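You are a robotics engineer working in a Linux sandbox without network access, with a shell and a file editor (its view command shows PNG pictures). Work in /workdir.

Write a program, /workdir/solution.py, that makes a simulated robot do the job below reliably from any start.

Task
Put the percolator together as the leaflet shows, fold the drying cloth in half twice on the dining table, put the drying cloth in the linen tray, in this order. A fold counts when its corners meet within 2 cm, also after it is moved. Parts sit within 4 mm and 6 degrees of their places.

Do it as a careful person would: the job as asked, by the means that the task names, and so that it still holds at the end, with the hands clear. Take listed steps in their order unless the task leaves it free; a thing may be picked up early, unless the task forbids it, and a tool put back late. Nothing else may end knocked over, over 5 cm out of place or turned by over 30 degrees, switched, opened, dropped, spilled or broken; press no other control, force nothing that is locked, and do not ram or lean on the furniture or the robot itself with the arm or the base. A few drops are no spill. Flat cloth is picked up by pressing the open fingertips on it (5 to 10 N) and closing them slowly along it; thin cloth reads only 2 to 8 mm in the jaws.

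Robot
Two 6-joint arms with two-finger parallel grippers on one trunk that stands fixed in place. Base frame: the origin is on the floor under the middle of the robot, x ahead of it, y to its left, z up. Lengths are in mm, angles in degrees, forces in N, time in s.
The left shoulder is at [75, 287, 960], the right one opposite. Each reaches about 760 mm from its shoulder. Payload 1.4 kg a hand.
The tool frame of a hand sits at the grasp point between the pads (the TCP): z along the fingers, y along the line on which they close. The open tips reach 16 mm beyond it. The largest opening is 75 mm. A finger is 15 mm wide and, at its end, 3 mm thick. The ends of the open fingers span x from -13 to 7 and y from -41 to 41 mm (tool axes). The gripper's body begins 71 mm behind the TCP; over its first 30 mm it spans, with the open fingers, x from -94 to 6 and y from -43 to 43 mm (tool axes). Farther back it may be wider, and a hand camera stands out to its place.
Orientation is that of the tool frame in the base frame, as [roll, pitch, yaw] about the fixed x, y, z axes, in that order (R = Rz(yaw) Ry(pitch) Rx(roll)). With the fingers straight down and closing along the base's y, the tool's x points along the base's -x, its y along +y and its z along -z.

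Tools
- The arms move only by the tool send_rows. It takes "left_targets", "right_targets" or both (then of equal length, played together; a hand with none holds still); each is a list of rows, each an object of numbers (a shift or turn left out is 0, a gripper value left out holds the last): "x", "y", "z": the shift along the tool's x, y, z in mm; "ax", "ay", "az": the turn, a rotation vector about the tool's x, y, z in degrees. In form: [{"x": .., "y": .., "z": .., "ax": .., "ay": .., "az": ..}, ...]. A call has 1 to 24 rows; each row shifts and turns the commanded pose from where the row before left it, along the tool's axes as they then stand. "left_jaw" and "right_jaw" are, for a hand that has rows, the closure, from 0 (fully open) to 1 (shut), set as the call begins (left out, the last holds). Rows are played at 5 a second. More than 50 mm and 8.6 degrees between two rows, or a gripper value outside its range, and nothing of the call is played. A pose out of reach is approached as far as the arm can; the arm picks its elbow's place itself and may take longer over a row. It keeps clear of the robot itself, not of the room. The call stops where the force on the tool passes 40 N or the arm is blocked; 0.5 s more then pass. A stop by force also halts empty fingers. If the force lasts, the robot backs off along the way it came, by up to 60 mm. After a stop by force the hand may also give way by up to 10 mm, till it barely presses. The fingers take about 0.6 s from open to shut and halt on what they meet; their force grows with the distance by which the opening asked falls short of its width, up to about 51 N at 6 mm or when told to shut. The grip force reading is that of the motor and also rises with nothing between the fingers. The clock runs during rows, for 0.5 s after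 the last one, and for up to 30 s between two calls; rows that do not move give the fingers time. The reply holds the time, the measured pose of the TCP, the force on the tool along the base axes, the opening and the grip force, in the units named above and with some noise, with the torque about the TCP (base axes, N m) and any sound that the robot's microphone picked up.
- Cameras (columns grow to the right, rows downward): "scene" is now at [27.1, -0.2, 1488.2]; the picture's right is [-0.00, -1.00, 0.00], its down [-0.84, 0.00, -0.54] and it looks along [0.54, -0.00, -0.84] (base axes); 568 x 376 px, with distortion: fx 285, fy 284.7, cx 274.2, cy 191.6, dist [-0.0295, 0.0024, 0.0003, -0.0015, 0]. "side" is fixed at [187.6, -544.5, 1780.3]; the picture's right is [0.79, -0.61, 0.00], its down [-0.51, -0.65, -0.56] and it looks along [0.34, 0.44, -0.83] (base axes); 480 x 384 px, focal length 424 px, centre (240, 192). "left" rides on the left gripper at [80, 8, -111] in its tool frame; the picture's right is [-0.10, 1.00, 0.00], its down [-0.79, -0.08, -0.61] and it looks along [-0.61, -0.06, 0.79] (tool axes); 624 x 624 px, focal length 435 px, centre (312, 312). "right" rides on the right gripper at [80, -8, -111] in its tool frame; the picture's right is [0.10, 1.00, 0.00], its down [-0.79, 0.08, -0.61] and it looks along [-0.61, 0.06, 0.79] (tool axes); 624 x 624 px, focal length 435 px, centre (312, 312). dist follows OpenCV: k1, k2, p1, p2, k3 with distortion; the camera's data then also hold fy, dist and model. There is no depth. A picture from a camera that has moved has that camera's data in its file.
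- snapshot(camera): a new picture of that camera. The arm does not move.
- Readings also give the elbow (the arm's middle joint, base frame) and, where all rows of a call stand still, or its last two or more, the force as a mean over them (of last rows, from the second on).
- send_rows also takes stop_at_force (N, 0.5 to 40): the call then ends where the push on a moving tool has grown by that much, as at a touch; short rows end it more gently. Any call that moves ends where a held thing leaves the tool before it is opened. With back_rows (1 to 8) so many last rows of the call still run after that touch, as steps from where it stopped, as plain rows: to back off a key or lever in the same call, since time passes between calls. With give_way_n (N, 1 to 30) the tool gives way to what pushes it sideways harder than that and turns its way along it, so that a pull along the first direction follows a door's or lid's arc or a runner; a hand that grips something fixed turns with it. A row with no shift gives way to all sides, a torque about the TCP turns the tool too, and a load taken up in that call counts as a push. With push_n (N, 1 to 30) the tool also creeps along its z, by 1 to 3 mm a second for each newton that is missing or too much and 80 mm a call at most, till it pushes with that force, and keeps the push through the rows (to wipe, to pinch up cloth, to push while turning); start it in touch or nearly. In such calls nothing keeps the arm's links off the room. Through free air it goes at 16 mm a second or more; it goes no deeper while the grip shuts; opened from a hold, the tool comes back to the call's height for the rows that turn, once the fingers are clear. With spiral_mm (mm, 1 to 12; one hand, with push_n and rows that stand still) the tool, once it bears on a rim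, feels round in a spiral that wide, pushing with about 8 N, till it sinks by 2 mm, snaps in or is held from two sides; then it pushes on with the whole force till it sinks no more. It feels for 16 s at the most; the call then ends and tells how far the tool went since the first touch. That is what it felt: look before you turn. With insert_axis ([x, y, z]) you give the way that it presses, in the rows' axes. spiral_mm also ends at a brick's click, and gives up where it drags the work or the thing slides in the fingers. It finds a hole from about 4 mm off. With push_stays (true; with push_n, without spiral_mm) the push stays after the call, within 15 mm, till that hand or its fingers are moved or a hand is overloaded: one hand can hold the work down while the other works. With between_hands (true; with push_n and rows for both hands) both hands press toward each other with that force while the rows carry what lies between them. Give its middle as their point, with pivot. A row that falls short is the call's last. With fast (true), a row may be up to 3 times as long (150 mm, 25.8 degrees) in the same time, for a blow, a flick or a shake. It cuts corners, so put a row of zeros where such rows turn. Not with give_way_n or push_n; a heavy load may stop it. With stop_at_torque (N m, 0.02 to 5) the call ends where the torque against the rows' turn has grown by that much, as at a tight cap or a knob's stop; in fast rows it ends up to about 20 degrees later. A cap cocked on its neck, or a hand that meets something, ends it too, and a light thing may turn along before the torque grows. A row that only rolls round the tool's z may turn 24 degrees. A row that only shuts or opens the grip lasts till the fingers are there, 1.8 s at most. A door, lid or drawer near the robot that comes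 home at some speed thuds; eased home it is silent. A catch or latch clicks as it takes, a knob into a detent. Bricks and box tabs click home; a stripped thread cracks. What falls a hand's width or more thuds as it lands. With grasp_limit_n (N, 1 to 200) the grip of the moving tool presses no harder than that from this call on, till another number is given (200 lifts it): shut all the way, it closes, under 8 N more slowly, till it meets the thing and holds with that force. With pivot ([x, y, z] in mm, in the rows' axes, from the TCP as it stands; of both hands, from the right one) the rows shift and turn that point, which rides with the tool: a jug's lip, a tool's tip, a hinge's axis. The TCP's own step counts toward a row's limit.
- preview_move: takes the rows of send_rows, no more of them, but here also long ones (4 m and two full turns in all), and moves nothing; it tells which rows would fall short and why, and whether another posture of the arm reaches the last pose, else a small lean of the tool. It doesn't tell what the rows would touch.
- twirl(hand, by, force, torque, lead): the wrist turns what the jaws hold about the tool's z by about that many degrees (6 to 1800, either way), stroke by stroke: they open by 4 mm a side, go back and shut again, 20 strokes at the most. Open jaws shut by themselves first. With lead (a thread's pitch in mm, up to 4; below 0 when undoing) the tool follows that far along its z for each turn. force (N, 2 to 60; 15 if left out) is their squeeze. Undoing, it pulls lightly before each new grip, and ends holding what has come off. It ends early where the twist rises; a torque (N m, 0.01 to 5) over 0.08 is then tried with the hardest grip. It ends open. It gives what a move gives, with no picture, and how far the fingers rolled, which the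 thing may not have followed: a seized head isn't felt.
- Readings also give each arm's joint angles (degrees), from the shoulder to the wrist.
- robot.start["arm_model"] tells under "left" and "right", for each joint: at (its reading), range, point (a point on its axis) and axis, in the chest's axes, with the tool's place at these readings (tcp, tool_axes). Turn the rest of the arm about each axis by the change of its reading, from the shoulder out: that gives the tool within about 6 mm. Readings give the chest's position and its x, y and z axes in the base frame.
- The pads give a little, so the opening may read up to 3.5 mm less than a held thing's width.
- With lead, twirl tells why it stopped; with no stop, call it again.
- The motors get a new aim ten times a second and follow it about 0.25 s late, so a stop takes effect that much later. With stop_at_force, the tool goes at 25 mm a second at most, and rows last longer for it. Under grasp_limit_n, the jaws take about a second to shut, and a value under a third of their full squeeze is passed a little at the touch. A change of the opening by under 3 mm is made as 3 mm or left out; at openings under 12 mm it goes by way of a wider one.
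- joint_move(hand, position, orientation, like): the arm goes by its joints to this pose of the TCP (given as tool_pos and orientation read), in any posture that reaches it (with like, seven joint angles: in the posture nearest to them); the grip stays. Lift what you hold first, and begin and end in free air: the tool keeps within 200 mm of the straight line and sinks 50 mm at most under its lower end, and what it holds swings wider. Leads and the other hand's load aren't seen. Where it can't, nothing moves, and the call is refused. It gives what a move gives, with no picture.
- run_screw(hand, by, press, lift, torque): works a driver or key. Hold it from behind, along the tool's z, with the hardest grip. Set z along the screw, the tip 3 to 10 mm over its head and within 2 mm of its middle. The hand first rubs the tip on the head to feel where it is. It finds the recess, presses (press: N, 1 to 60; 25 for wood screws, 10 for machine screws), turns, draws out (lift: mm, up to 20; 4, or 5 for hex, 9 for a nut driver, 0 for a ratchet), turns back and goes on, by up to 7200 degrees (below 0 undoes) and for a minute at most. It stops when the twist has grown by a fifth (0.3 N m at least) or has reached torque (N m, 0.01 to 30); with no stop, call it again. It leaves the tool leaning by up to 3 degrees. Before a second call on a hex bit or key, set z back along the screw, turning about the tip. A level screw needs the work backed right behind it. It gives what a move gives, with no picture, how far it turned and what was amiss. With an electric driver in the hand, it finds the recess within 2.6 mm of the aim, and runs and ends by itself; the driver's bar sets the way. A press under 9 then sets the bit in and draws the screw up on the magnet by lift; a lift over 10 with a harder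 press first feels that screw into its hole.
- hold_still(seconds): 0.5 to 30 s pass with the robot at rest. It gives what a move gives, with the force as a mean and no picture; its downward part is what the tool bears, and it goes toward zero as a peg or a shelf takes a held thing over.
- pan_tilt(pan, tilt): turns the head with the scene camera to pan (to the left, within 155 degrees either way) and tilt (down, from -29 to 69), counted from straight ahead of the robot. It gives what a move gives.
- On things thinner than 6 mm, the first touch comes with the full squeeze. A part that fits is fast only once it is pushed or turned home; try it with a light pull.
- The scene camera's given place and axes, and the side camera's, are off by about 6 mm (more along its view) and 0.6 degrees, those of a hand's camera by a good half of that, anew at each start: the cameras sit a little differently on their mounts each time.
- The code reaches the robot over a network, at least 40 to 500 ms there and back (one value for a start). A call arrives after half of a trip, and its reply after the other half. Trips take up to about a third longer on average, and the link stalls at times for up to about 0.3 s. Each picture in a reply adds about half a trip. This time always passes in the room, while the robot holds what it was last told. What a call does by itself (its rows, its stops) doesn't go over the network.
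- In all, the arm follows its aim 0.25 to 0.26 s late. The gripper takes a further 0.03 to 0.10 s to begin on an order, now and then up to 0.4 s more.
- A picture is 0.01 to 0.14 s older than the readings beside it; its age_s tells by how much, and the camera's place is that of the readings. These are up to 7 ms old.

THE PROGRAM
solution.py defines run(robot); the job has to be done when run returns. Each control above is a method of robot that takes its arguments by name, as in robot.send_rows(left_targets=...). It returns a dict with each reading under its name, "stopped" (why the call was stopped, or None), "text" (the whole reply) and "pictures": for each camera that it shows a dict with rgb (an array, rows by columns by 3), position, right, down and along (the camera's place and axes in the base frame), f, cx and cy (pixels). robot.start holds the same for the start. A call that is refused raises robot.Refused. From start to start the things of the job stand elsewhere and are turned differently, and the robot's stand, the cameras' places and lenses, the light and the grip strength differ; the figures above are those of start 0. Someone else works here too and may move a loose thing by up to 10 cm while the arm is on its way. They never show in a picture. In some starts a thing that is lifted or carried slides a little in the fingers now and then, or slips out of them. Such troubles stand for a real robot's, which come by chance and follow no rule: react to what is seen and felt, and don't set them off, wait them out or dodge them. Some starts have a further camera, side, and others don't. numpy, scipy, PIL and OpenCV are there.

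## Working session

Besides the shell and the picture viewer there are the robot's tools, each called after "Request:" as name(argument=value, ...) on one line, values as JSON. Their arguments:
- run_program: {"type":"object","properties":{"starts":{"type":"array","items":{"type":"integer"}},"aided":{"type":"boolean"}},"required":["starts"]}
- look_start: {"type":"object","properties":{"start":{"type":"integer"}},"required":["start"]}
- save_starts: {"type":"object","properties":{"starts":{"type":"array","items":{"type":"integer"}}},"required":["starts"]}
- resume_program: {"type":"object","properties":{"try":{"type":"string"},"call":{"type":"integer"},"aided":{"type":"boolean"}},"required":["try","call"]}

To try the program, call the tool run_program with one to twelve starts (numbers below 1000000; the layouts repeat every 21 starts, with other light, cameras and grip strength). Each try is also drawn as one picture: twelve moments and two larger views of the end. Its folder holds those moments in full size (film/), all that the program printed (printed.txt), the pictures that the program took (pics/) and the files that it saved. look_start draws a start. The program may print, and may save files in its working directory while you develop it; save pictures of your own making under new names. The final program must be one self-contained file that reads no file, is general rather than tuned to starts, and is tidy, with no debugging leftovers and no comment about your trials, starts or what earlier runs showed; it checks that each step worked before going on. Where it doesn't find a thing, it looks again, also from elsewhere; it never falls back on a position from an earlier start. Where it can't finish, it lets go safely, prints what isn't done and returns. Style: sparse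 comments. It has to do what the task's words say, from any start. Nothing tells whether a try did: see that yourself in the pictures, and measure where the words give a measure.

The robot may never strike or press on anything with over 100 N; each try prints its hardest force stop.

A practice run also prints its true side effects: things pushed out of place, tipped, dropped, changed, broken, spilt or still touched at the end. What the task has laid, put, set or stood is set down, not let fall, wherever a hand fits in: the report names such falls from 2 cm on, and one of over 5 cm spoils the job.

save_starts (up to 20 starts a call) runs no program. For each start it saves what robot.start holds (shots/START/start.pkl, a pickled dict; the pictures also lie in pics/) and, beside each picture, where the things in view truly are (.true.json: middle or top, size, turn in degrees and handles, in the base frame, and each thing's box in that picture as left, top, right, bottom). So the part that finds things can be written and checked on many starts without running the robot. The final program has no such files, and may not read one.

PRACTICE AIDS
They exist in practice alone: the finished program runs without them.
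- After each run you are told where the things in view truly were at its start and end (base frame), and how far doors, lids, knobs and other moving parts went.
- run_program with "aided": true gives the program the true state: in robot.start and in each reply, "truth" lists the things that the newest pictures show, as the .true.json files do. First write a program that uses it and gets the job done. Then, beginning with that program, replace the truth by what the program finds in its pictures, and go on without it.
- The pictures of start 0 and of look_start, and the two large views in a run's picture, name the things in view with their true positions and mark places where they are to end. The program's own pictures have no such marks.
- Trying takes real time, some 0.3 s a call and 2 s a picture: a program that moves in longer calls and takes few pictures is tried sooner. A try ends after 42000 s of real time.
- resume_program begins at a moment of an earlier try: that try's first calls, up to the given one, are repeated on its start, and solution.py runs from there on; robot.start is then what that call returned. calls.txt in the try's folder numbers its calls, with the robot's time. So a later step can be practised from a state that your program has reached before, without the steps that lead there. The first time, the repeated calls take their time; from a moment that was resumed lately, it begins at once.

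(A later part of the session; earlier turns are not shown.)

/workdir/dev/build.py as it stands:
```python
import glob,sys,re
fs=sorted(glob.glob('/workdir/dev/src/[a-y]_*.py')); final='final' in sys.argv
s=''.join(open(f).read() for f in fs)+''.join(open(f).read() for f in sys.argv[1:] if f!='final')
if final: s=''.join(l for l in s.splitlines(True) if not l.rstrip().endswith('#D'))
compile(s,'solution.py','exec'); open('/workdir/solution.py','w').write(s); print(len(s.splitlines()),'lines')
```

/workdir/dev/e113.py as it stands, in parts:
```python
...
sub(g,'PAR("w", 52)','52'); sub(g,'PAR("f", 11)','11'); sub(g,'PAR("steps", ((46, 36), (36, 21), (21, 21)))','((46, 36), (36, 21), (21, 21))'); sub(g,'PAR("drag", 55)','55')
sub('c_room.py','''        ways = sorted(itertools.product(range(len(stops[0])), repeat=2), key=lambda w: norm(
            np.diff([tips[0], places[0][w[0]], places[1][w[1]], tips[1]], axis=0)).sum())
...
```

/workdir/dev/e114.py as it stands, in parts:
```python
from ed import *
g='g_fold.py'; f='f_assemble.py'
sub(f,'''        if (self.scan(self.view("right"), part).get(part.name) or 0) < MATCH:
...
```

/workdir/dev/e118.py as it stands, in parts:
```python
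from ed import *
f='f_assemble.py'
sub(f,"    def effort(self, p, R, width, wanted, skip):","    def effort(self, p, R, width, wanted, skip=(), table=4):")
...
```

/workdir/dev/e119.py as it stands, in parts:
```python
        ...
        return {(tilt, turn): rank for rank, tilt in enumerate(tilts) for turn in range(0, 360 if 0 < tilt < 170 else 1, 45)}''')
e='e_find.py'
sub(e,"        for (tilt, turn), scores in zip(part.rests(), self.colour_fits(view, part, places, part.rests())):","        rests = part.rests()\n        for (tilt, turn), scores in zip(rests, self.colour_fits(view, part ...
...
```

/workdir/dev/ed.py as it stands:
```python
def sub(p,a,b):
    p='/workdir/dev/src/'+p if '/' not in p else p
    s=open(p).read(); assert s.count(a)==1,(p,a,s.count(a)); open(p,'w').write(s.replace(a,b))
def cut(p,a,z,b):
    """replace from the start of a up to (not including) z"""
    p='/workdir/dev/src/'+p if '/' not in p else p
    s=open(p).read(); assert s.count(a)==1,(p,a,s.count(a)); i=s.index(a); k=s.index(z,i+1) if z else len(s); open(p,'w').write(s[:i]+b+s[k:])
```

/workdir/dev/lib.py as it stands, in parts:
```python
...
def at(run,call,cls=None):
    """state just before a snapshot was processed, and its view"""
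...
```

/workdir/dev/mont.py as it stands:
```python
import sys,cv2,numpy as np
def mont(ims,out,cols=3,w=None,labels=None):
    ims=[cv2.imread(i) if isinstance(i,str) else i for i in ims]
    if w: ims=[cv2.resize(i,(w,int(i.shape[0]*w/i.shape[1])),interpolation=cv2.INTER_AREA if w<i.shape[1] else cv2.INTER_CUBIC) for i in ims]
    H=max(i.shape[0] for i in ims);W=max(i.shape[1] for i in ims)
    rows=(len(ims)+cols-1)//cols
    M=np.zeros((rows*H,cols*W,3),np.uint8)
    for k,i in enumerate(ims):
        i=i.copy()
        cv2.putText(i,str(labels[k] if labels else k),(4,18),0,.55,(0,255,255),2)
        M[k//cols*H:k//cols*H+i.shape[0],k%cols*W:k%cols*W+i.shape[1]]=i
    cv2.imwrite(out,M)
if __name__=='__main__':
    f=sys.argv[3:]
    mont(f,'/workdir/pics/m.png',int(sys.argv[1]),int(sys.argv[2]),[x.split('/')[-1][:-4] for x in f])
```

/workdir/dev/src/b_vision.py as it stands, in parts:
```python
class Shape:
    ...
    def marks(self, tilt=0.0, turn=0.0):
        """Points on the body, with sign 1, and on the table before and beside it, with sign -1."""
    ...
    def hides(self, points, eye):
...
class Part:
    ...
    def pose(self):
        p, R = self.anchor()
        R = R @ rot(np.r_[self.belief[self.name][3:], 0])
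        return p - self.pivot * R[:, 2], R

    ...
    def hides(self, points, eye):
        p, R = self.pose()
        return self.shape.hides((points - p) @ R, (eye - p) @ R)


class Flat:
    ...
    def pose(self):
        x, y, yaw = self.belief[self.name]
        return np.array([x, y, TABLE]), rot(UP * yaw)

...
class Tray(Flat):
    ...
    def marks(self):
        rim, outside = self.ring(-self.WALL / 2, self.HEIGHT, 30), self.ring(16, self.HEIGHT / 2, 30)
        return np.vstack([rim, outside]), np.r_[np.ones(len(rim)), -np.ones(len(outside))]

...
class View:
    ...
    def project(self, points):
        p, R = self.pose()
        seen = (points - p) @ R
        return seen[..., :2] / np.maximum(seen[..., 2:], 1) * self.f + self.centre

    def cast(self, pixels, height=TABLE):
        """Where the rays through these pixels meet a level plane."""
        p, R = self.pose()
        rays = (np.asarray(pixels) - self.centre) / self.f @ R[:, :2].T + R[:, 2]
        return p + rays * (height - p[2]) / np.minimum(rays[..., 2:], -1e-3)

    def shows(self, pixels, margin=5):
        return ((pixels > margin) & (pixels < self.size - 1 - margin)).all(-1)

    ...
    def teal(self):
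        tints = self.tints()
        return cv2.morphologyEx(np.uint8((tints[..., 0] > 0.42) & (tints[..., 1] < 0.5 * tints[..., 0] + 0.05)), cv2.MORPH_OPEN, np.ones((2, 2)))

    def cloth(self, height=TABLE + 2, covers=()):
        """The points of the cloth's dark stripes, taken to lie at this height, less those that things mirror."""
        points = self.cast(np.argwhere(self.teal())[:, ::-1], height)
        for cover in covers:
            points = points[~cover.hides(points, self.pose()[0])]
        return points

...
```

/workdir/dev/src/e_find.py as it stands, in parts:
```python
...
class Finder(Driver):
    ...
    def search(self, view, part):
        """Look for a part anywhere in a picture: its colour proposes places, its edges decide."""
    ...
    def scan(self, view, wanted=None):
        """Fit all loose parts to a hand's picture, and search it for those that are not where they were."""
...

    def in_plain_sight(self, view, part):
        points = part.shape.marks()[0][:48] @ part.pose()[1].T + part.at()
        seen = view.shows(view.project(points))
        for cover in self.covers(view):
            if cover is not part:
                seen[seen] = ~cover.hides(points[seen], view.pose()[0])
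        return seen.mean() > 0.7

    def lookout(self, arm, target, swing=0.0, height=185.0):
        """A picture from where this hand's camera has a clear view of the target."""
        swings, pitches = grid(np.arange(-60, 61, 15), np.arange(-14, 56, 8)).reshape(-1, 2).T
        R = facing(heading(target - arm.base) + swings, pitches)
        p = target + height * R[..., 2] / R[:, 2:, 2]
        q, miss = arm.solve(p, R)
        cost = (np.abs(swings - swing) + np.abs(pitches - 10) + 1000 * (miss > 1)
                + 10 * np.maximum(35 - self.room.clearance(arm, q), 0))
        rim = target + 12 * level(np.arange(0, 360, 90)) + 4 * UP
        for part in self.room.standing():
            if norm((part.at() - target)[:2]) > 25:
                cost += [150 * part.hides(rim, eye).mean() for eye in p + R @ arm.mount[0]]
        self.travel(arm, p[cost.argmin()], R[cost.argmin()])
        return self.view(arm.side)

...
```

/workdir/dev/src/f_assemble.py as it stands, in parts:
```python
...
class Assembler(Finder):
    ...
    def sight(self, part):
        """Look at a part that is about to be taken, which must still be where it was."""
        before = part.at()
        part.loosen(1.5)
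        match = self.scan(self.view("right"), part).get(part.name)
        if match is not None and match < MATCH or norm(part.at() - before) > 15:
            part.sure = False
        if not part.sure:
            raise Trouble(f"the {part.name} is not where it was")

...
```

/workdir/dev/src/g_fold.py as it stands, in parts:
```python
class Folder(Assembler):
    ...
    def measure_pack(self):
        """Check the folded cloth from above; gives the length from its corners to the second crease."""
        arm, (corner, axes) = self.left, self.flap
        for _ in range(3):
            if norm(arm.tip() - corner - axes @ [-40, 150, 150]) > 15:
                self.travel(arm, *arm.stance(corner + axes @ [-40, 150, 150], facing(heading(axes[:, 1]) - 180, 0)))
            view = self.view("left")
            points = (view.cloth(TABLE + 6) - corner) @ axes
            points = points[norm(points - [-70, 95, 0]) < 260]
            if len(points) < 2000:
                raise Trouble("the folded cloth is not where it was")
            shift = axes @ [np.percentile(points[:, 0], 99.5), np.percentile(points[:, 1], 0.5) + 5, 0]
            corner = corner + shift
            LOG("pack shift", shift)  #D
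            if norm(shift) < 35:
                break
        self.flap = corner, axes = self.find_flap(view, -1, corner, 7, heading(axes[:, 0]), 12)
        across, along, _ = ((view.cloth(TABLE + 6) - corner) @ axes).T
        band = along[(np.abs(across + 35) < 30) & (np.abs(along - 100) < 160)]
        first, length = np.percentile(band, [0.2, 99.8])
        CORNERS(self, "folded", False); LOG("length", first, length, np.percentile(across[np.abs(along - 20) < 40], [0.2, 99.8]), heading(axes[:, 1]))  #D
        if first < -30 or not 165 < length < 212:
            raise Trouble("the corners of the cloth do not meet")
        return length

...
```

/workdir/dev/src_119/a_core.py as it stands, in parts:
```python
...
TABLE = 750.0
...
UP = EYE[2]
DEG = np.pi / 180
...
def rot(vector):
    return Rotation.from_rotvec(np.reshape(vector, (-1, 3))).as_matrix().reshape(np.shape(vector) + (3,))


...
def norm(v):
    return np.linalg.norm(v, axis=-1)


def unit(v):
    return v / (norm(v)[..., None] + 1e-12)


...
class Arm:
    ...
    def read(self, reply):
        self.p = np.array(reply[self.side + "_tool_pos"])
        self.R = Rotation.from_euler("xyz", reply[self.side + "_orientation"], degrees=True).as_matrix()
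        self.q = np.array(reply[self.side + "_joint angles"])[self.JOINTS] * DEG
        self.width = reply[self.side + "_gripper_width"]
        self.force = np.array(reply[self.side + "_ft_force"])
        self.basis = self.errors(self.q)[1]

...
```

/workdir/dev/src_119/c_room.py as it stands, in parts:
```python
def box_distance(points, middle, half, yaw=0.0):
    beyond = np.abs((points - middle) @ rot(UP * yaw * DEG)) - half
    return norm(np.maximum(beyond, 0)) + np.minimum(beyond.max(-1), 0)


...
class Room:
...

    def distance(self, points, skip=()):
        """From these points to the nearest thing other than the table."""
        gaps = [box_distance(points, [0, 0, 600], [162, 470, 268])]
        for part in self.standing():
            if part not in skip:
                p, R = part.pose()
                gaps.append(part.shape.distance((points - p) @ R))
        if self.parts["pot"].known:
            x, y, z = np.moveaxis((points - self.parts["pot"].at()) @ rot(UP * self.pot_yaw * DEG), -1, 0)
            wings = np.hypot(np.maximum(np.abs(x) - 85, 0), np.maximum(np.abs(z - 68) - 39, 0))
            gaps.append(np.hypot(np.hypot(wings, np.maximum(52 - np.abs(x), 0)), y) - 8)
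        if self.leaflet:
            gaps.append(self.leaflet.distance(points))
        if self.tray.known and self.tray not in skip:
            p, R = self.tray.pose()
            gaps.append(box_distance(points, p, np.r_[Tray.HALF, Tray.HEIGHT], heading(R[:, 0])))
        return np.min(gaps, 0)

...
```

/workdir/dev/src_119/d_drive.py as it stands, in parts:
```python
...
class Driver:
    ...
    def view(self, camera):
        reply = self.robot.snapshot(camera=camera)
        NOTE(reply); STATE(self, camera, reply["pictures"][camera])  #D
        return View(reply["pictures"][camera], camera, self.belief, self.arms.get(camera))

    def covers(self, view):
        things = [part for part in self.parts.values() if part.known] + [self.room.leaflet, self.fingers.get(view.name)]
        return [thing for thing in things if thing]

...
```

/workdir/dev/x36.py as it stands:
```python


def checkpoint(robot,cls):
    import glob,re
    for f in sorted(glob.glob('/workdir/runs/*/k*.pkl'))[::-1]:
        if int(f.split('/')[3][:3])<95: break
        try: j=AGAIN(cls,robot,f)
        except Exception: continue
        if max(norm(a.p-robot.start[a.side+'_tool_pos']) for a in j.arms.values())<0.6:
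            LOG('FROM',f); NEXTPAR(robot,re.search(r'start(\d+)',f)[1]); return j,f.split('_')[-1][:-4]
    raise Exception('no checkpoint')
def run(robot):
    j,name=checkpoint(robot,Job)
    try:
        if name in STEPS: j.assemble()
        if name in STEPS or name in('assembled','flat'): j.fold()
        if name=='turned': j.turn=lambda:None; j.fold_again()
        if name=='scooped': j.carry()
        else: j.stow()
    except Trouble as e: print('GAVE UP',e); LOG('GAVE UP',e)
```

```bash
cd /workdir/dev && sed -i "s/j.turn=lambda:None/Job.turn=lambda s:None/" x36.py && python3 build.py x36.py; cd ..; sed -n '/KEEP knob call 248/,/KEEP knob call 257/p' runs/119_start157/log.txt | cut -c1-150; cd runs/119_start157; python3 ../../dev/mont.py 3 440 v250.jpg v25[2-6].jpg v30[3-9].jpg
```

```text
2266 lines
KEEP knob call 248
route 0 0 37.9 [20. 20.]
   t 326.2 r [ 362.2 -217.9  934.5] [ 0.2  1.  -0.5] [ 0.8 -0.2  0.1] 74.6
    candidate knob [ 362. -232.] 0.85 0.83 0 0 3.77 [ 0. -0.  1.]
    candidate knob [ 362. -232.] 0.81 0.67 93 0 2.67 [ 0.98  0.16 -0.11]
    candidate knob [ 362. -232.] 0.76 0.57 93 48 1.89 [ 0.53  0.85 -0.08]
    candidate knob [ 362. -232.] 0.75 0.63 93 72 2.32 [ 0.23  0.97 -0.11]
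    candidate knob [ 362. -232.] 0.73 0.57 93 96 1.79 [-0.38  0.93 -0.02]
    candidate knob [ 362. -232.] 0.77 0.58 93 216 2.04 [-0.7  -0.71 -0.06]
    candidate knob [ 362. -232.] 0.79 0.62 93 336 2.3 [ 0.97 -0.16 -0.16]
    candidate knob [ 362. -232.] 0.82 0.62 60 0 1.94 [0.81 0.14 0.56]
    candidate knob [ 362. -232.] 0.79 0.58 60 24 1.66 [0.69 0.43 0.58]
    candidate knob [ 362. -236.] 0.75 0.61 60 72 1.86 [-0.04  0.85  0.52]
    candidate knob [ 362. -232.] 0.76 0.64 60 96 2.05 [-0.18  0.86  0.47]
    candidate knob [ 362. -236.] 0.78 0.58 60 120 1.61 [-0.51  0.72  0.47]
    candidate knob [ 362. -236.] 0.8 0.77 60 144 2.79 [-0.81  0.09  0.58]
    candidate knob [ 362. -236.] 0.84 0.83 60 168 3.28 [-0.83 -0.04  0.55]
    candidate knob [ 362. -232.] 0.83 0.9 60 192 3.73 [-0.82 -0.08  0.56]
    candidate knob [ 362. -232.] 0.81 0.74 60 216 2.66 [-0.7  -0.43  0.57]
    candidate knob [ 362. -232.] 0.78 0.63 60 240 1.94 [-0.28 -0.76  0.58]
    candidate knob [ 362. -232.] 0.79 0.58 60 264 1.68 [ 0.19 -0.85  0.49]
    candidate knob [ 362. -232.] 0.78 0.59 60 288 1.73 [ 0.29 -0.81  0.51]
    candidate knob [ 362. -232.] 0.8 0.58 60 312 1.65 [ 0.67 -0.5   0.55]
    candidate knob [ 362. -232.] 0.82 0.6 60 336 1.85 [ 0.77 -0.28  0.58]
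    candidate knob [ 362. -232.] 0.84 0.64 175 0 1.89 [ 0.03 -0.22 -0.98]
found knob right [ 362.71 -233.71  750.  ] AXIS [ 0. -0.  1.] [360.0, -233.0, 0.0] tilt 0
  v250 right lid:0.74 pot:0.74 knob:1.00
plan 5.0 5.05 1.25
   t 331.1 r [ 362.4 -218.4  934. ] [ 0.3  0.3 -0.2] [ 1.1 -0.7  1. ] 50.8
route 0 1 0.5 [20.   14.54]
   t 335.6 r [ 362.6 -232.4  817.9] [0.  0.  0.5] [0.4 0.8 0.1] 50.8
  v253 right lid:0.50 pot:0.69 knob:0.72
   t 337.4 r [ 363.2 -231.7  792.2] [ 0.7 -1.1  0.8] [ 0.4 -0.8  0.9] 50.8
DOUBT knob 0.39
  v255 right pot:0.42 knob:0.39
TROUBLE the knob is not where it was
   t 339.5 r [ 363.2 -231.6  792.2] [ 0.7 -1.1  0.8] [ 0.2 -0.1  0.5] 50.8
   t 341.9 r [ 361.4 -230.7  898.7] [-1.1 -0.2 -2.1] [ 0.1 -0.4 -0.1] 50.8
KEEP knob call 257
```

View /workdir/pics/m.png

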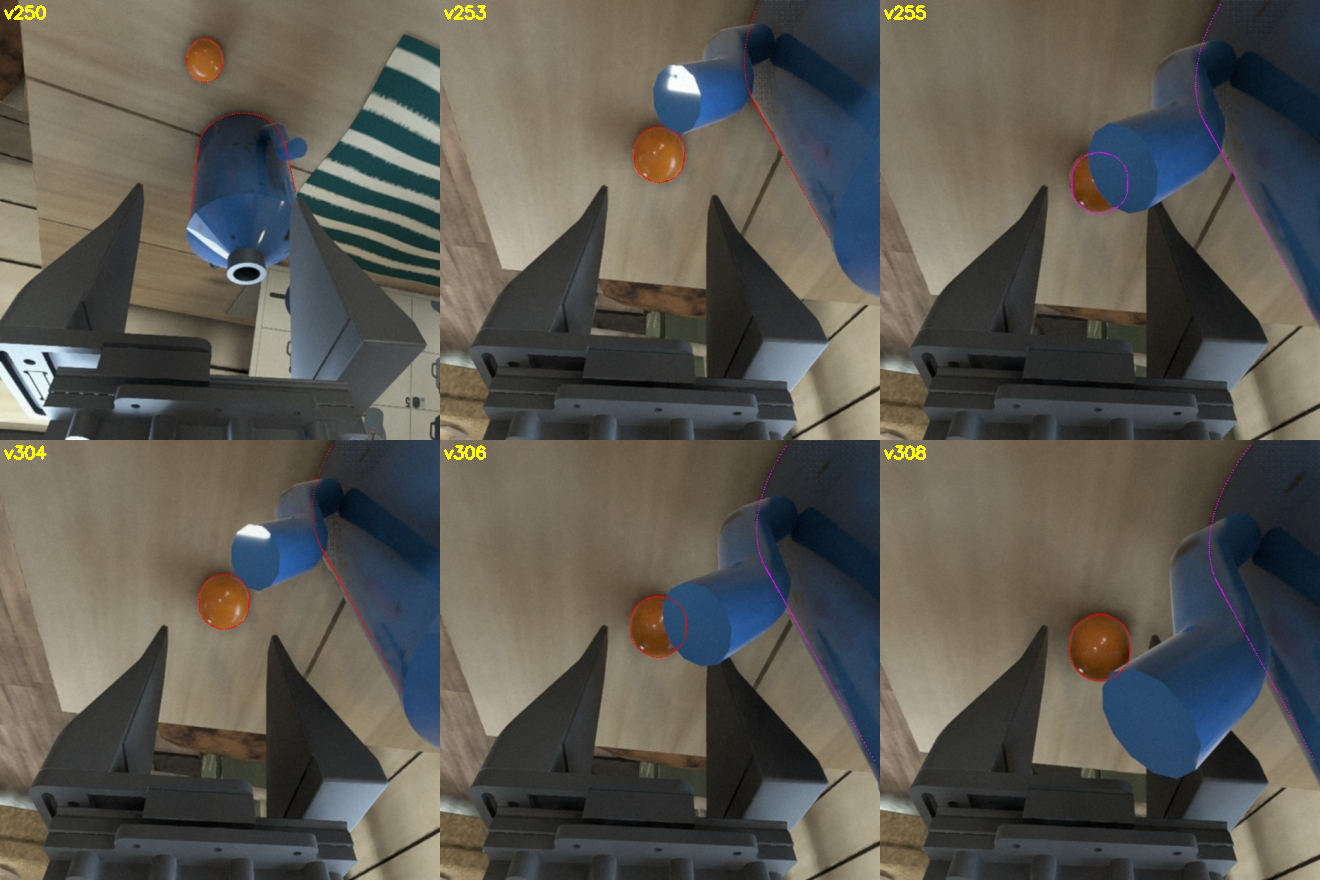

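Request:
resume_program(try="119_start157", call=371, aided=true)

```text
start 157: the program ran to its end; ended at 673 s after 75 calls; force stops 0; side effects: none; picture: runs/123_start157/film.png
truly, at the start (base frame, mm): coffee pot middle [439.0, -165.0, 807.0], turned 0.0 degrees; pump stem middle [533.0, -307.0, 815.0], turned -88.0 degrees; copper spring middle [610.0, -173.0, 760.0], turned -75.0 degrees; coffee filter cup middle [391.0, -300.0, 770.0], turned 173.0 degrees; spreader plate middle [302.0, -123.0, 757.0], turned -76.0 degrees; coffee pot lid middle [706.0, -254.0, 773.0], turned 8.0 degrees; amber knob middle [279.0, -277.0, 765.0], turned -35.0 degrees; drying cloth middle [429.0, 120.0, 751.0], its own corners [[288.0, -89.0, 751.0], [569.0, -82.0, 751.0], [564.0, 321.0, 751.0], [283.0, 313.0, 751.0]], 100% lying open; dining table top [521.0, 130.0, 750.0], turned -90.0 degrees; linen tray top [520.0, 511.0, 757.0], turned -93.0 degrees; leaflet middle [693.0, 163.0, 883.0], turned -86.0 degrees
truly, at the end (base frame, mm): coffee pot middle [439.0, -165.0, 807.0], turned 0.0 degrees; coffee pot lid middle [441.0, -165.0, 881.0], turned 33.0 degrees; amber knob middle [441.0, -165.0, 910.0], turned 52.0 degrees; drying cloth middle [362.0, 82.0, 759.0], its own corners [[372.0, -16.0, 751.0], [377.0, -12.0, 752.0], [370.0, -13.0, 760.0], [371.0, -18.0, 760.0]], 24% lying open; dining table top [521.0, 130.0, 750.0], turned -90.0 degrees; linen tray top [520.0, 511.0, 757.0], turned -93.0 degrees; leaflet middle [695.0, 163.0, 883.0], turned -87.0 degrees; linen tray middle [520.0, 511.0, 765.0], turned -93.0 degrees
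GAVE UP the fingers do not hold the cloth
```

```bash
cd /workdir && cat runs/123_start157/log.txt | cut -c1-200 | grep -vE "^route" | sed -n '/^held/,$p' | grep -v "^   t" ; sed -n '/^length/,$p' runs/123_start157/log.txt | cut -c1-150 | head -50; grep -E "^leaflet|^  grip" runs/119_start157/log.txt; grep -h "^  grip" runs/1[01]*/log.txt | sort | uniq -c | tr '\n' ' '
```

```text
held [ 20.    0.  -17.5] 3.2 [ 24.18   5.08 -14.49] [ 20.97   4.84 -21.6 ]
CORNERS 390 left off spread 29 O [440.  52.   4.] rel [[-4, -6, -3], [-4, 7, 18], [-9, 2, 24]] 43 [-5, -5, 6] L [409. 206. 150.] 74.9 R [421.  80.  21.] 3.2
gap 8.19 [ -5.32 223.12  -0.16]
gap 7.86
tray [523. 514. 750.] -2 0.7 [ 0.27 -0.35  0.  ]
tray fit {'tray': 0.6877039} [522.79 514.03  -0.05] [520.0, 511.0, 0.0] tilt 0
pack shift [ 18.99 -42.31   0.  ]
pack shift [-1.44  2.08  0.  ]
flap [459.08   2.84 750.  ] -14.26 0.72
  v402 left cloth:0.53
CORNERS 402 folded spread 13 O [418.  12.   2.] rel [[-4, -5, -1], [-6, -1, 10], [-5, -5, 11]] 43 [1, -4, 1] L [429. 165. 151.] 74.9 R [396.  49.  85.] 12.2
length -11.26 176.86 [-180.2   -36.59] 76.83
CORNERS 416 scooped spread 13 O [419.  13.   3.] rel [[-5, -6, -2], [-6, -1, 10], [-4, -5, 11]] 43 [2, -4, 1] L [448. 132.  26.] 55.0 R [421. 101.   7.] 0.0
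  at 20.0 [-7.37  1.81  1.99] [-1.9  2.2  3.2] [-61.6   84.69   7.13] [-0.2 -0.9  6.8] 60.0
CORNERS 425 scooped spread 13 O [419.  13.   3.] rel [[-5, -6, -2], [-6, -1, 10], [-4, -5, 11]] 43 [2, -4, 1] L [449. 127.  26.] 55.0 R [421. 101.   7.] 0.0
  at 23.5 [-5.14  2.36  2.36] [-1.2  1.4  2.4] [-61.61  84.83   7.11] [-0.8 -1.4  7.5] 60.05
CORNERS 434 scooped spread 13 O [419.  13.   3.] rel [[-5, -6, -2], [-6, -1, 10], [-4, -5, 11]] 43 [2, -4, 1] L [450. 135.  26.] 55.0 R [421. 101.   7.] 0.0
  at 17.0 [-6.37  1.37  2.03] [-2.8  1.3  2.5] [-61.53  84.85   7.12] [-1.5 -1.2  7.1] 60.21
CORNERS 443 scooped spread 13 O [419.  13.   3.] rel [[-5, -6, -2], [-6, -1, 10], [-4, -5, 11]] 43 [2, -4, 1] L [448. 124.  26.] 55.0 R [422. 101.   7.] 0.0
  at 29.0 [-5.51  2.77  1.76] [-1.8  1.5  2.4] [-61.16  84.61   7.03] [-1.  -1.5  7.7] 59.98
GAVE UP the fingers do not hold the cloth
length -11.26 176.86 [-180.2   -36.59] 76.83
   t 592.6 l [427.5 164.7 916.2] [-1.6 -0.7  0.2] [ 1.1 -0.1 -0.3] 55.0
route 0 0 9.6 [20. 20.]
   t 597.0 l [469.9 195.4 833.5] [-1.  -1.1  1.8] [-1.6  0.2  0.3] 55.0
   t 598.0 r [390.5  37.5 845.6] [-1.4  0.2 -4.8] [-1.   0.4 -0.2] 0.0
route 0 1 0.2 [20. 20.]
   t 600.7 r [416.7  89.2 802.9] [-2.4 -0.9 -2.5] [-0.7 -0.2  0.6] 0.0
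   t 602.5 r [418.1  90.1 783.1] [-1.  -0.  -2.3] [ 0.3 -0.3 -0.1] 0.0 l [470.6 195.6 790.2] [-0.3 -1.   0.4] [ 0.4  0.3 -0.8] 55.0
   t 603.5 r [418.3  90.4 783.6] [-1.7  0.1 -3.9] [-0.1  0.5  0. ] 0.0
   t 605.7 r [417.5  90.4 768.6] [21.2 27.  41.1] [-0.5 -1.7  5.3] 0.0
   t 607.4 l [472.8 196.6 784.3] [2.1 0.1 7.5] [3.  1.7 1.8] 55.0
   t 608.8 l [470.7 189.3 783.9] [3.5 8.6 7.1] [1.  3.3 3.5] 54.8
   t 611.3 l [434.7 184.4 784.4] [13.7  3.2  8.1] [2.2 2.9 2.8] 55.0
   t 613.7 l [457.  164.5 784.3] [-5.9  3.2  7.1] [-2.4  0.9  2. ] 55.0
   t 616.1 l [433.  163.4 784.1] [16.6  1.6  8. ] [1.6 0.8 1.3] 55.0
   t 618.6 l [451.6 146.  784.1] [-6.7  4.1  7. ] [-1.9  2.2  3.2] 55.0
CORNERS 416 scooped spread 13 O [419.  13.   3.] rel [[-5, -6, -2], [-6, -1, 10], [-4, -5, 11]] 43 [2, -4, 1] L [448. 132.  26.] 55.0 R [421. 101.   7
  at 20.0 [-7.37  1.81  1.99] [-1.9  2.2  3.2] [-61.6   84.69   7.13] [-0.2 -0.9  6.8] 60.0
   t 620.2 l [460.4 154.2 794.9] [-1.2 -2.4  1.2] [-0.7  0.1  1.4] 55.0
   t 622.0 l [470.1 194.9 790.9] [-0.9 -1.6  1. ] [-0.6  0.6 -0.2] 55.0
   t 623.6 l [471.1 194.9 784.2] [ 0.2 -1.6  7.3] [-2.2  0.2  3.4] 54.8
   t 625.1 l [470.  188.9 784.1] [2.7 8.2 7.2] [1.5 3.2 3.2] 54.8
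   t 627.5 l [435.6 184.  784. ] [14.9  3.9  7.7] [2.  0.9 0.2] 55.0
   t 629.9 l [457.6 162.8 784.3] [-4.8  3.9  7.1] [-2.   1.9  3.2] 55.0
   t 632.4 l [431.9 161.  784.4] [16.3  2.8  8.2] [3.2 1.2 1.7] 55.0
   t 635.0 l [452.5 141.2 784.4] [-4.7  4.2  7.2] [-1.2  1.4  2.4] 55.0
CORNERS 425 scooped spread 13 O [419.  13.   3.] rel [[-5, -6, -2], [-6, -1, 10], [-4, -5, 11]] 43 [2, -4, 1] L [449. 127.  26.] 55.0 R [421. 101.   7
  at 23.5 [-5.14  2.36  2.36] [-1.2  1.4  2.4] [-61.61  84.83   7.11] [-0.8 -1.4  7.5] 60.05
   t 636.6 l [460.1 150.3 796.2] [-0.3 -1.4  2.4] [-0.1 -0.6 -0.7] 55.0
   t 638.4 l [471.3 195.2 790.5] [ 0.5 -1.3  0.6] [-1.4 -0.3  0.6] 55.0
   t 640.0 l [472.2 195.9 784.4] [ 1.3 -0.6  7.5] [-0.8 -0.1  0.4] 55.0
   t 641.6 l [470.8 189.8 784. ] [3.5 9.  7.1] [1.1 3.1 3.7] 54.8
   t 644.0 l [436.5 185.5 784.2] [15.3  3.3  8. ] [2.9 1.9 2.5] 54.8
   t 646.4 l [457.7 166.9 784.3] [-5.6  3.6  7.1] [-1.8  0.9  2. ] 55.0
   t 648.9 l [432.9 165.7 784.1] [15.8  0.9  8. ] [2.2 1.  1.6] 55.0
   t 651.3 l [453.2 149.1 784.2] [-6.1  3.3  7. ] [-2.8  1.3  2.5] 55.0
CORNERS 434 scooped spread 13 O [419.  13.   3.] rel [[-5, -6, -2], [-6, -1, 10], [-4, -5, 11]] 43 [2, -4, 1] L [450. 135.  26.] 55.0 R [421. 101.   7
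  at 17.0 [-6.37  1.37  2.03] [-2.8  1.3  2.5] [-61.53  84.85   7.12] [-1.5 -1.2  7.1] 60.21
   t 652.9 l [461.5 158.8 795.3] [-0.9 -1.7  1.5] [-0.6  0.3 -0.3] 55.0
   t 654.5 l [470.7 194.8 790. ] [-0.2 -1.7  0.2] [ 2.5 -0.2 -0.7] 55.0
   t 656.2 l [470.1 194.8 784.2] [-0.8 -1.7  7.3] [-1.2 -1.2  1.9] 54.8
   t 657.7 l [469.3 188.7 784. ] [2.  7.9 7.1] [1.4 3.7 3.6] 54.8
   t 660.1 l [436.5 183.1 784.1] [16.  4.  8.] [1.3 0.6 0.9] 55.0
   t 662.6 l [456.8 161.3 784.1] [-5.   4.3  6.9] [-3.3  1.6  2.6] 55.0
   t 665.0 l [429.4 158.4 784.2] [14.5  3.2  7.8] [1.2 2.4 1.7] 55.0
   t 667.4 l [451.  137.5 784.4] [-5.2  4.3  7.2] [-1.8  1.5  2.4] 55.0
CORNERS 443 scooped spread 13 O [419.  13.   3.] rel [[-5, -6, -2], [-6, -1, 10], [-4, -5, 11]] 43 [2, -4, 1] L [448. 124.  26.] 55.0 R [422. 101.   7
  at 29.0 [-5.51  2.77  1.76] [-1.8  1.5  2.4] [-61.16  84.61   7.03] [-1.  -1.5  7.7] 59.98
   t 669.0 l [457.4 147.3 793.6] [-2.2 -0.5 -0.3] [-1.  -0.2  0.9] 55.0
   t 671.1 l [470.3 195.3 791.3] [-0.6 -1.2  1.4] [-3.  -1.1  0.7] 55.0
leaflet [621. 171. 750.] 4 0.88
leaflet [615. 159. 750.] 6 0.88
leaflet [615. 159. 750.] 4 0.88
      1   grip 13.3       2   grip 2.0       2   grip 3.7      14   grip 3.8       8   grip 3.9       5   grip 4.0       2   grip 4.1       3   grip 4.2       3   grip 4.3       1   grip 4.7       1   grip 5.0 
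```

```bash
cd /workdir/runs/123_start157; ls pics/*.png | tr '\n' ' '; python3 ../../dev/mont.py 3 440 $(ls pics/*.png | grep -v 000_ | head -5) v402.jpg; sed -n '/^held/,/^tray/p' log.txt | cut -c1-150
```

```text
pics/417_scene.png pics/418_scene.png pics/426_left.png pics/437_left.png pics/444_scene.png pics/447_left.png pics/449_left.png pics/464_left.png pics/473_left.png pics/483_left.png pics/492_left.png held [ 20.    0.  -17.5] 3.2 [ 24.18   5.08 -14.49] [ 20.97   4.84 -21.6 ]
   t 555.9 l [331.1 236.3 896. ] [-1.8  1.5 -0.8] [ 1.6 -0.6  1. ] 2.2 r [420.6 187.8 864.4] [-3.3  1.1 -7.1] [-0.9 -0.2 -0.9] 3.2
   t 557.6 l [321.5 180.5 860.8] [-0.6 -0.1  0.8] [0.4 0.4 0.3] 2.2 r [417.8 133.8 842.4] [-2.5  2.  -5.9] [-0.6  0.  -1.2] 3.2
   t 559.3 l [315.6 136.5 808.9] [-3.1  0.8 -1.2] [ 0.8  0.4 -0.8] 2.2 r [415.7  89.6 801.8] [-1.2  3.3 -0.6] [0.1 0.4 0.4] 3.2
   t 560.5 l [316.  116.  783.2] [-1.3  0.3  1.2] [1.  0.7 0.3] 2.2 r [417.4  73.7 785.1] [2.  7.  6.8] [-0.4  0.3  0.4] 3.2
   t 562.3 l [315.4 116.6 782. ] [-1.8  0.8 -0.1] [0.1 0.3 1.2] 20.2
   t 563.7 l [301.8 116.2 812.5] [-0.8 -1.1  0.3] [-0.2 -0.6 -0.2] 20.2
   t 566.1 l [407.4 205.9 916.2] [-2.5 -1.8  0.3] [-0.3  0.3  0.3] 74.9
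   t 567.1 r [417.   69.5 781.7] [3.5 9.6 9.1] [-0.7  0.7  1.4] 3.2
   t 568.1 r [416.7  68.5 781.1] [ 4.7 11.7 11.8] [-0.6  0.2  1.6] 3.2
CORNERS 390 left off spread 29 O [440.  52.   4.] rel [[-4, -6, -3], [-4, 7, 18], [-9, 2, 24]] 43 [-5, -5, 6] L [409. 206. 150.] 74.9 R [421.  80.  21
   t 570.6 r [413.6  63.3 774.7] [1.7 6.7 5.3] [-0.5  0.7  0.8] 12.1
   t 572.4 r [397.3  29.7 774.7] [1.7 5.4 1.7] [-0.1  1.4  0.7] 12.1
gap 8.19 [ -5.32 223.12  -0.16]
   t 573.6 r [395.3  28.6 789.4] [-2.1 -0.9 -5.4] [ 1.  -0.1 -0.1] 12.2
gap 7.86
   t 575.7 r [389.4  37.9 845.1] [-2.5  0.6 -5.2] [-0.3 -0.1 -0.5] 12.2
route 0 0 35.3 [20. 20.]
   t 581.1 l [ 197.1  518.4 1017.6] [ 0.6 -0.1 -0.7] [ 0.7 -1.1 -0.5] 74.9
   t 582.3 l [ 190.5  520.4 1018.8] [ 0.5  0.4 -1.3] [ 0.2  0.6 -0.7] 74.9
tray [523. 514. 750.] -2 0.7 [ 0.27 -0.35  0.  ]
```

View /workdir/pics/m.png

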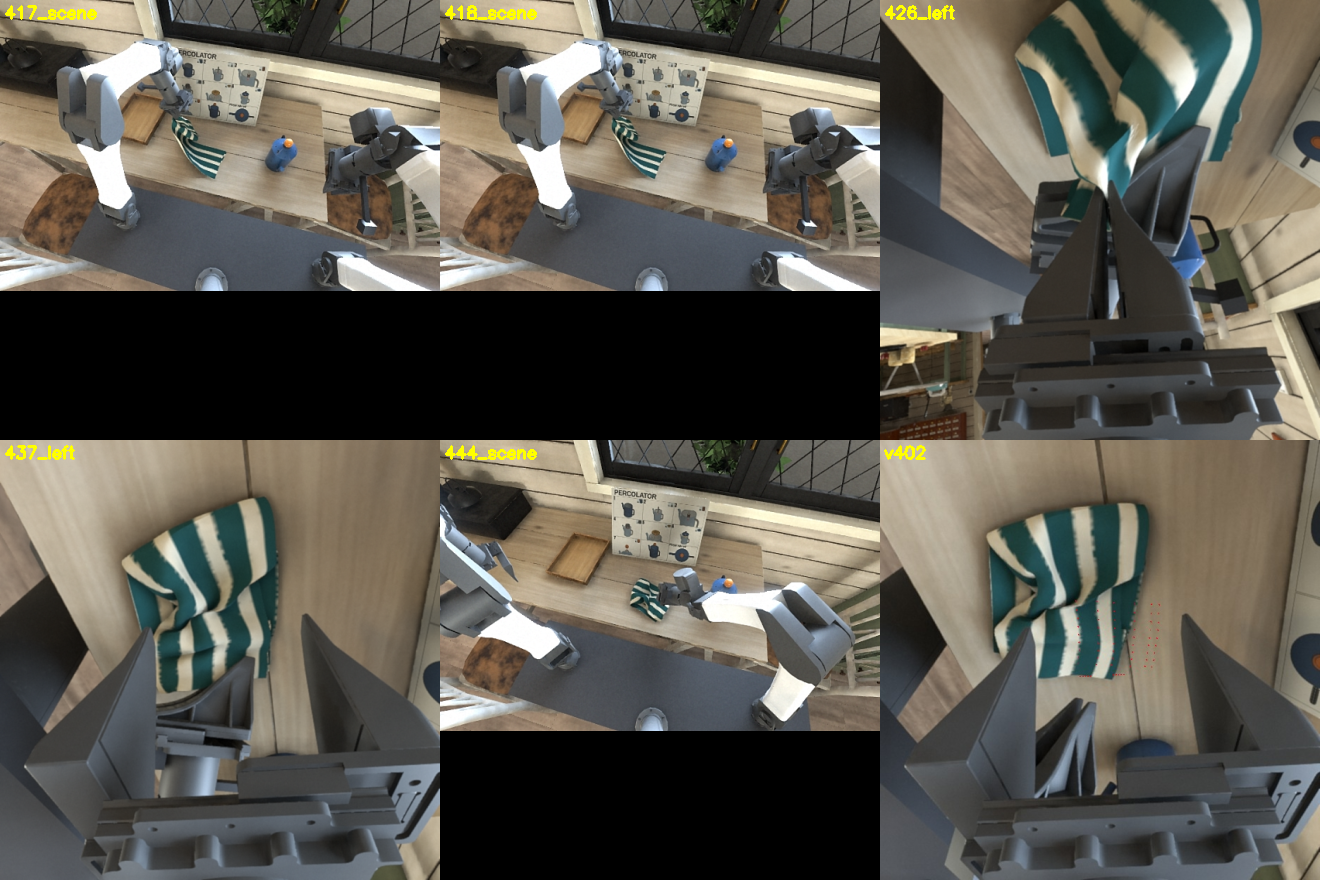

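```bash
cd /workdir; for d in runs/119_start1{48,49,50,51,52,53,55,56} runs/123_*; do echo $d $(grep -h "^pack shift" $d/log.txt); grep -B1 -A2 "left off" $d/log.txt | sed -E 's/CORNERS.*spread//; s/ rel .* R / R /' | cut -c1-90; done; cd dev; cat > q24.py <<'E'
from lib import *
j,v=at('123_start157',402); t=v.teal(); im=v.rgb[...,::-1].copy(); im[t>0]=(0,0,255); cv2.imwrite('/workdir/pics/m.png',im)
n,l,s,c=cv2.connectedComponentsWithStats(t)
for k in range(1,n): print(s[k,4],c[k],v.cast(c[k],756))
E
python3 q24.py
```

```text
runs/119_start148 pack shift [-0.56 -0.99 0. ]
   t 398.8 r [459.9 -16.8 779.6] [-2.1  2.4  2.8] [-0.4 -0.5  0.7] 2.5
 31 O [485. -25.   3.] R [465.  -6.  19.] 2.5
   t 400.8 r [459.9 -16.9 779.5] [-2.1  2.3  2.7] [0.2 0.7 0.4] 12.6
   t 402.6 r [442.1 -50.6 776.9] [-2.4 -0.1 -3.8] [ 0.7  0.3 -1. ] 12.4
runs/119_start149 pack shift [ 0.99 -2.83 0. ]
   t 397.3 l [407.9 109.5 916.6] [-0.  -1.6  0.6] [-0.3 -0.4  0.1] 74.9
 32 O [439. -39.   3.] R [421. -15.  19.] 2.5
   t 399.6 r [416.7 -28.1 779.1] [ 1.5 -1.6  0.7] [-0.6  0.3  0.8] 12.2
   t 401.5 r [399.6 -59.5 780.1] [ 0.4 -0.8 -1.9] [ 0.3 -0.2 -0.2] 12.2
runs/119_start150 pack shift [ 1.83 -3.37 0. ]
   t 354.8 r [413.7  28.9 777.1] [0.5 1.2 1.1] [-0.3  0.2  0.4] 2.6
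 29 O [438.  19.   3.] R [418.  40.  17.] 2.6
   t 356.6 r [413.4  27.5 775.2] [ 0.2 -0.2 -0.9] [-0.8  0.1  0.4] 12.6
   t 358.4 r [397.7  -4.3 776.6] [ 0.3  0.3 -2.8] [ 0.6  0.3 -0.2] 12.2
runs/119_start151 pack shift [-0.72 -0.34 0. ]
   t 411.0 r [406.5 -48.5 778.6] [1.1 4.3 1.4] [-0.3  0.7 -0.8] 2.8
 26 O [434. -49.   3.] R [411. -37.  18.] 2.8
   t 413.1 r [406.3 -48.5 778.3] [0.9 4.3 1.1] [ 0.1 -0.2  0.7] 12.6
   t 415.0 r [388.8 -81.4 777.5] [-0.2  3.4 -2.9] [-0.5 -0.9  0.2] 12.6
runs/119_start152 pack shift [ 1.18 -3.52 0. ]
   t 393.3 r [410.3  19.8 776.5] [-3.5  2.1 -7.9] [0.  0.7 0.4] 2.5
 31 O [435.  10.   3.] R [415.  31.  16.] 2.5
   t 395.3 r [410.4  19.6 776.5] [-3.4  1.9 -7.9] [ 0.4 -0.4 -1.3] 12.5
   t 397.1 r [393.5 -13.5 779.3] [-3.5  1.  -8. ] [ 1.2  1.  -0.7] 12.5
runs/119_start153 pack shift [ -0.75 -18.43 0. ]
   t 424.1 r [422.2   5.9 778. ] [-1.9  1.9 -2.8] [ 1.1 -0.2 -0.6] 2.4
 34 O [449.  -7.   3.] R [427.  17.  18.] 2.4
   t 426.4 r [422.4   5.9 778.2] [-1.8  1.9 -2.7] [ 0.  -0.8  1.3] 12.5
   t 428.3 r [405.5 -27.6 779.3] [-2.2  0.4 -5. ] [ 1.6  0.5 -1.2] 12.5
runs/119_start155 pack shift [ 2.24 -3.84 0. ]
   t 450.4 r [435.9 -50.  777.1] [-1.5  1.1 -1.6] [-0.5  0.5  1.4] 2.6
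 28 O [460. -62.   3.] R [441. -39.  17.] 2.6
   t 452.9 r [435.5 -50.8 776.5] [-1.9  0.3 -2.2] [-0.9 -0.6  0.1] 12.7
   t 455.0 r [418.4 -82.6 775.8] [-1.9 -0.2 -6.6] [ 0.   0.2 -0.5] 12.7
runs/119_start156 pack shift [ 1.23 -4.01 0. ]
   t 444.9 r [412.4   6.3 778.6] [ 2.9 -0.6  2.8] [0.4 0.6 1.5] 2.7
 26 O [433.  -2.   3.] R [417.  18.  18.] 2.7
   t 446.7 r [412.5   6.  778.7] [ 3.  -0.9  2.9] [ 0.3  0.4 -0.1] 12.5
   t 448.5 r [393.8 -27.  776.9] [ 0.8 -1.9 -2.5] [-0.5  0.6 -0.8] 12.5
runs/123_start157 pack shift [ 18.99 -42.31 0. ] pack shift [-1.44 2.08 0. ]
   t 568.1 r [416.7  68.5 781.1] [ 4.7 11.7 11.8] [-0.6  0.2  1.6] 3.2
 29 O [440.  52.   4.] R [421.  80.  21.] 3.2
   t 570.6 r [413.6  63.3 774.7] [1.7 6.7 5.3] [-0.5  0.7  0.8] 12.1
   t 572.4 r [397.3  29.7 774.7] [1.7 5.4 1.7] [-0.1  1.4  0.7] 12.1
6574 [310.56 204.9 ] [418.45 124.64 756.  ]
3998 [352.53 217.27] [445.36 110.66 756.  ]
3752 [262.1  158.43] [393.75 160.78 756.  ]
9772 [210.35 221.42] [347.92 124.72 756.  ]
43 [164.51 295.07] [292.86  70.53 756.  ]
```

```bash
cd /workdir/dev && python3 - <<'E'
from ed import *
cut('c_room.py','''        if self.parts["pot"].known:
            x, y, z''','        if self.leaflet:','''        gaps.append(self.wings(points))
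''')
sub('c_room.py','''    def distance(self, points, skip=()):''','''    def wings(self, points):
        """From these points to the pot's spout and handle."""
        x, y, z = np.moveaxis((points - self.parts["pot"].at()) @ rot(UP * self.pot_yaw * DEG), -1, 0)
        beyond = np.hypot(np.maximum(np.abs(x) - 85, 0), np.maximum(np.abs(z - 68) - 39, 0))
        return np.hypot(np.hypot(beyond, np.maximum(52 - np.abs(x), 0)), y) - 8 + 1000 * (not self.parts["pot"].known)

    def distance(self, points, skip=()):''')
sub('c_room.py','''        gaps = [box_distance(points, [0, 0, 600], [162, 470, 268])]''','''        gaps = [box_distance(points, [0, 0, 600], [162, 470, 268]), self.wings(points)]''')
sub('c_room.py','''        gaps.append(self.wings(points))
''','')
cut('e_find.py','    def in_plain_sight(self, view, part):','    def lookout(','''    def in_plain_sight(self, view, part):
        points, eye = part.shape.marks()[0][:48] @ part.pose()[1].T + part.at(), view.pose()[0]
        rays = points + np.multiply.outer(np.arange(0, 150, 4), unit(eye - points))
        seen = view.shows(view.project(points)) & (self.room.wings(rays).min(0) > 2)
        for cover in self.covers(view):
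            if cover is not part:
                seen[seen] = ~cover.hides(points[seen], eye)
        return seen.mean() > 0.7

''')
cut('f_assemble.py','''        match = self.scan(self.view("right"), part).get(part.name)''','''        if not part.sure:
            raise''','''        self.scan(self.view("right"), part)
        part.sure = part.sure and norm(part.at() - before) < 15
''')
sub('g_fold.py','''            shift = axes @ [np.percentile(points[:, 0], 99.5), np.percentile(points[:, 1], 0.5) + 5, 0]
''','''            shift = axes @ np.r_[points[np.argsort(points @ [1, -1, 0])[-60:-10], :2].mean(0) + [2, 3], 0]
''')
E
sed -n '/def sight(self, part)/,/def grasp/p' src/f_assemble.py; cat > q25.py <<'E'
from lib import *
import re
for d in sorted(glob.glob('/workdir/runs/11[139]_*'))+['/workdir/runs/123_start157']:
    L=open(d+'/log.txt').read(); m=re.search(r'CORNERS (\d+) folded spread (\d+) O \[([^\]]*)\]',L)
    if not m: continue
    j,v=at(d.split('/')[-1],int(m[1])); corner,axes=j.flap
    P=(v.cloth(TABLE+6)-corner)@axes; P=P[norm(P-[-70,95,0])<260]
    old=axes@[np.percentile(P[:,0],99.5),np.percentile(P[:,1],.5)+5,0]+corner
    new=axes@np.r_[P[np.argsort(P@[1,-1,0])[-60:-10],:2].mean(0)+[2,3],0]+corner
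    f=np.array(re.findall(r'flap \[([^\]]*)\]',L)[-1].split(),float); O=np.array(m[3].split(),float)
    print(d[-12:],m[2],(old-O)[:2].round(),(new-O)[:2].round(),(f-O)[:2].round())
E
python3 q25.py
```

```text
    def sight(self, part):
        """Look at a part that is about to be taken, which must still be where it was."""
        before = part.at()
        part.loosen(1.5)
        self.scan(self.view("right"), part)
        part.sure = part.sure and norm(part.at() - before) < 15
        if not part.sure:
            raise Trouble(f"the {part.name} is not where it was")

    def grasp(self, part, R, opening, width, place, **options):
111_start127 11 [ 0. -0.] [-0.  5.] [6. 3.]
111_start129 14 [-2. -2.] [-1.  5.] [4. 1.]
111_start130 113 [12. -1.] [9. 8.] [ 9. 17.]
111_start131 45 [ 58. -11.] [41. -1.] [64. 13.]
111_start133 138 [ 27. -83.] [-32. -68.] [  0. -86.]
111_start134 13 [2. 1.] [1. 8.] [5. 1.]
113_start137 11 [ -0. -11.] [0. 1.] [9. 7.]
113_start138 13 [  1. -10.] [ 3. -2.] [10. -1.]
113_start139 18 [ 0. -9.] [1. 2.] [9. 3.]
113_start140 10 [-1. -4.] [-1.  1.] [ 5. -1.]
113_start141 22 [-3. -7.] [-1. 11.] [ 6. 11.]
113_start142 11 [ 3. -6.] [4. 2.] [12.  6.]
113_start143 8 [ 4. -3.] [1. 5.] [7. 3.]
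113_start145 10 [ 1. -5.] [1. 5.] [7. 1.]
119_start148 10 [-0. -3.] [-0.  2.] [6. 3.]
119_start149 12 [ 1. -5.] [2. 4.] [7. 4.]
119_start150 12 [ 4. -5.] [5. 3.] [13.  7.]
119_start151 13 [ -3. -11.] [-4. -5.] [ 3. -5.]
119_start152 11 [ 1. -8.] [4. 2.] [10.  1.]
119_start153 13 [ -4. -22.] [-2.  0.] [ 5. -4.]
119_start155 9 [ 2. -2.] [-0.  5.] [5. 1.]
119_start156 11 [ 3. -6.] [ 4. -0.] [12.  6.]
123_start157 13 [38.  3.] [-2. -0.] [41. -9.]
```

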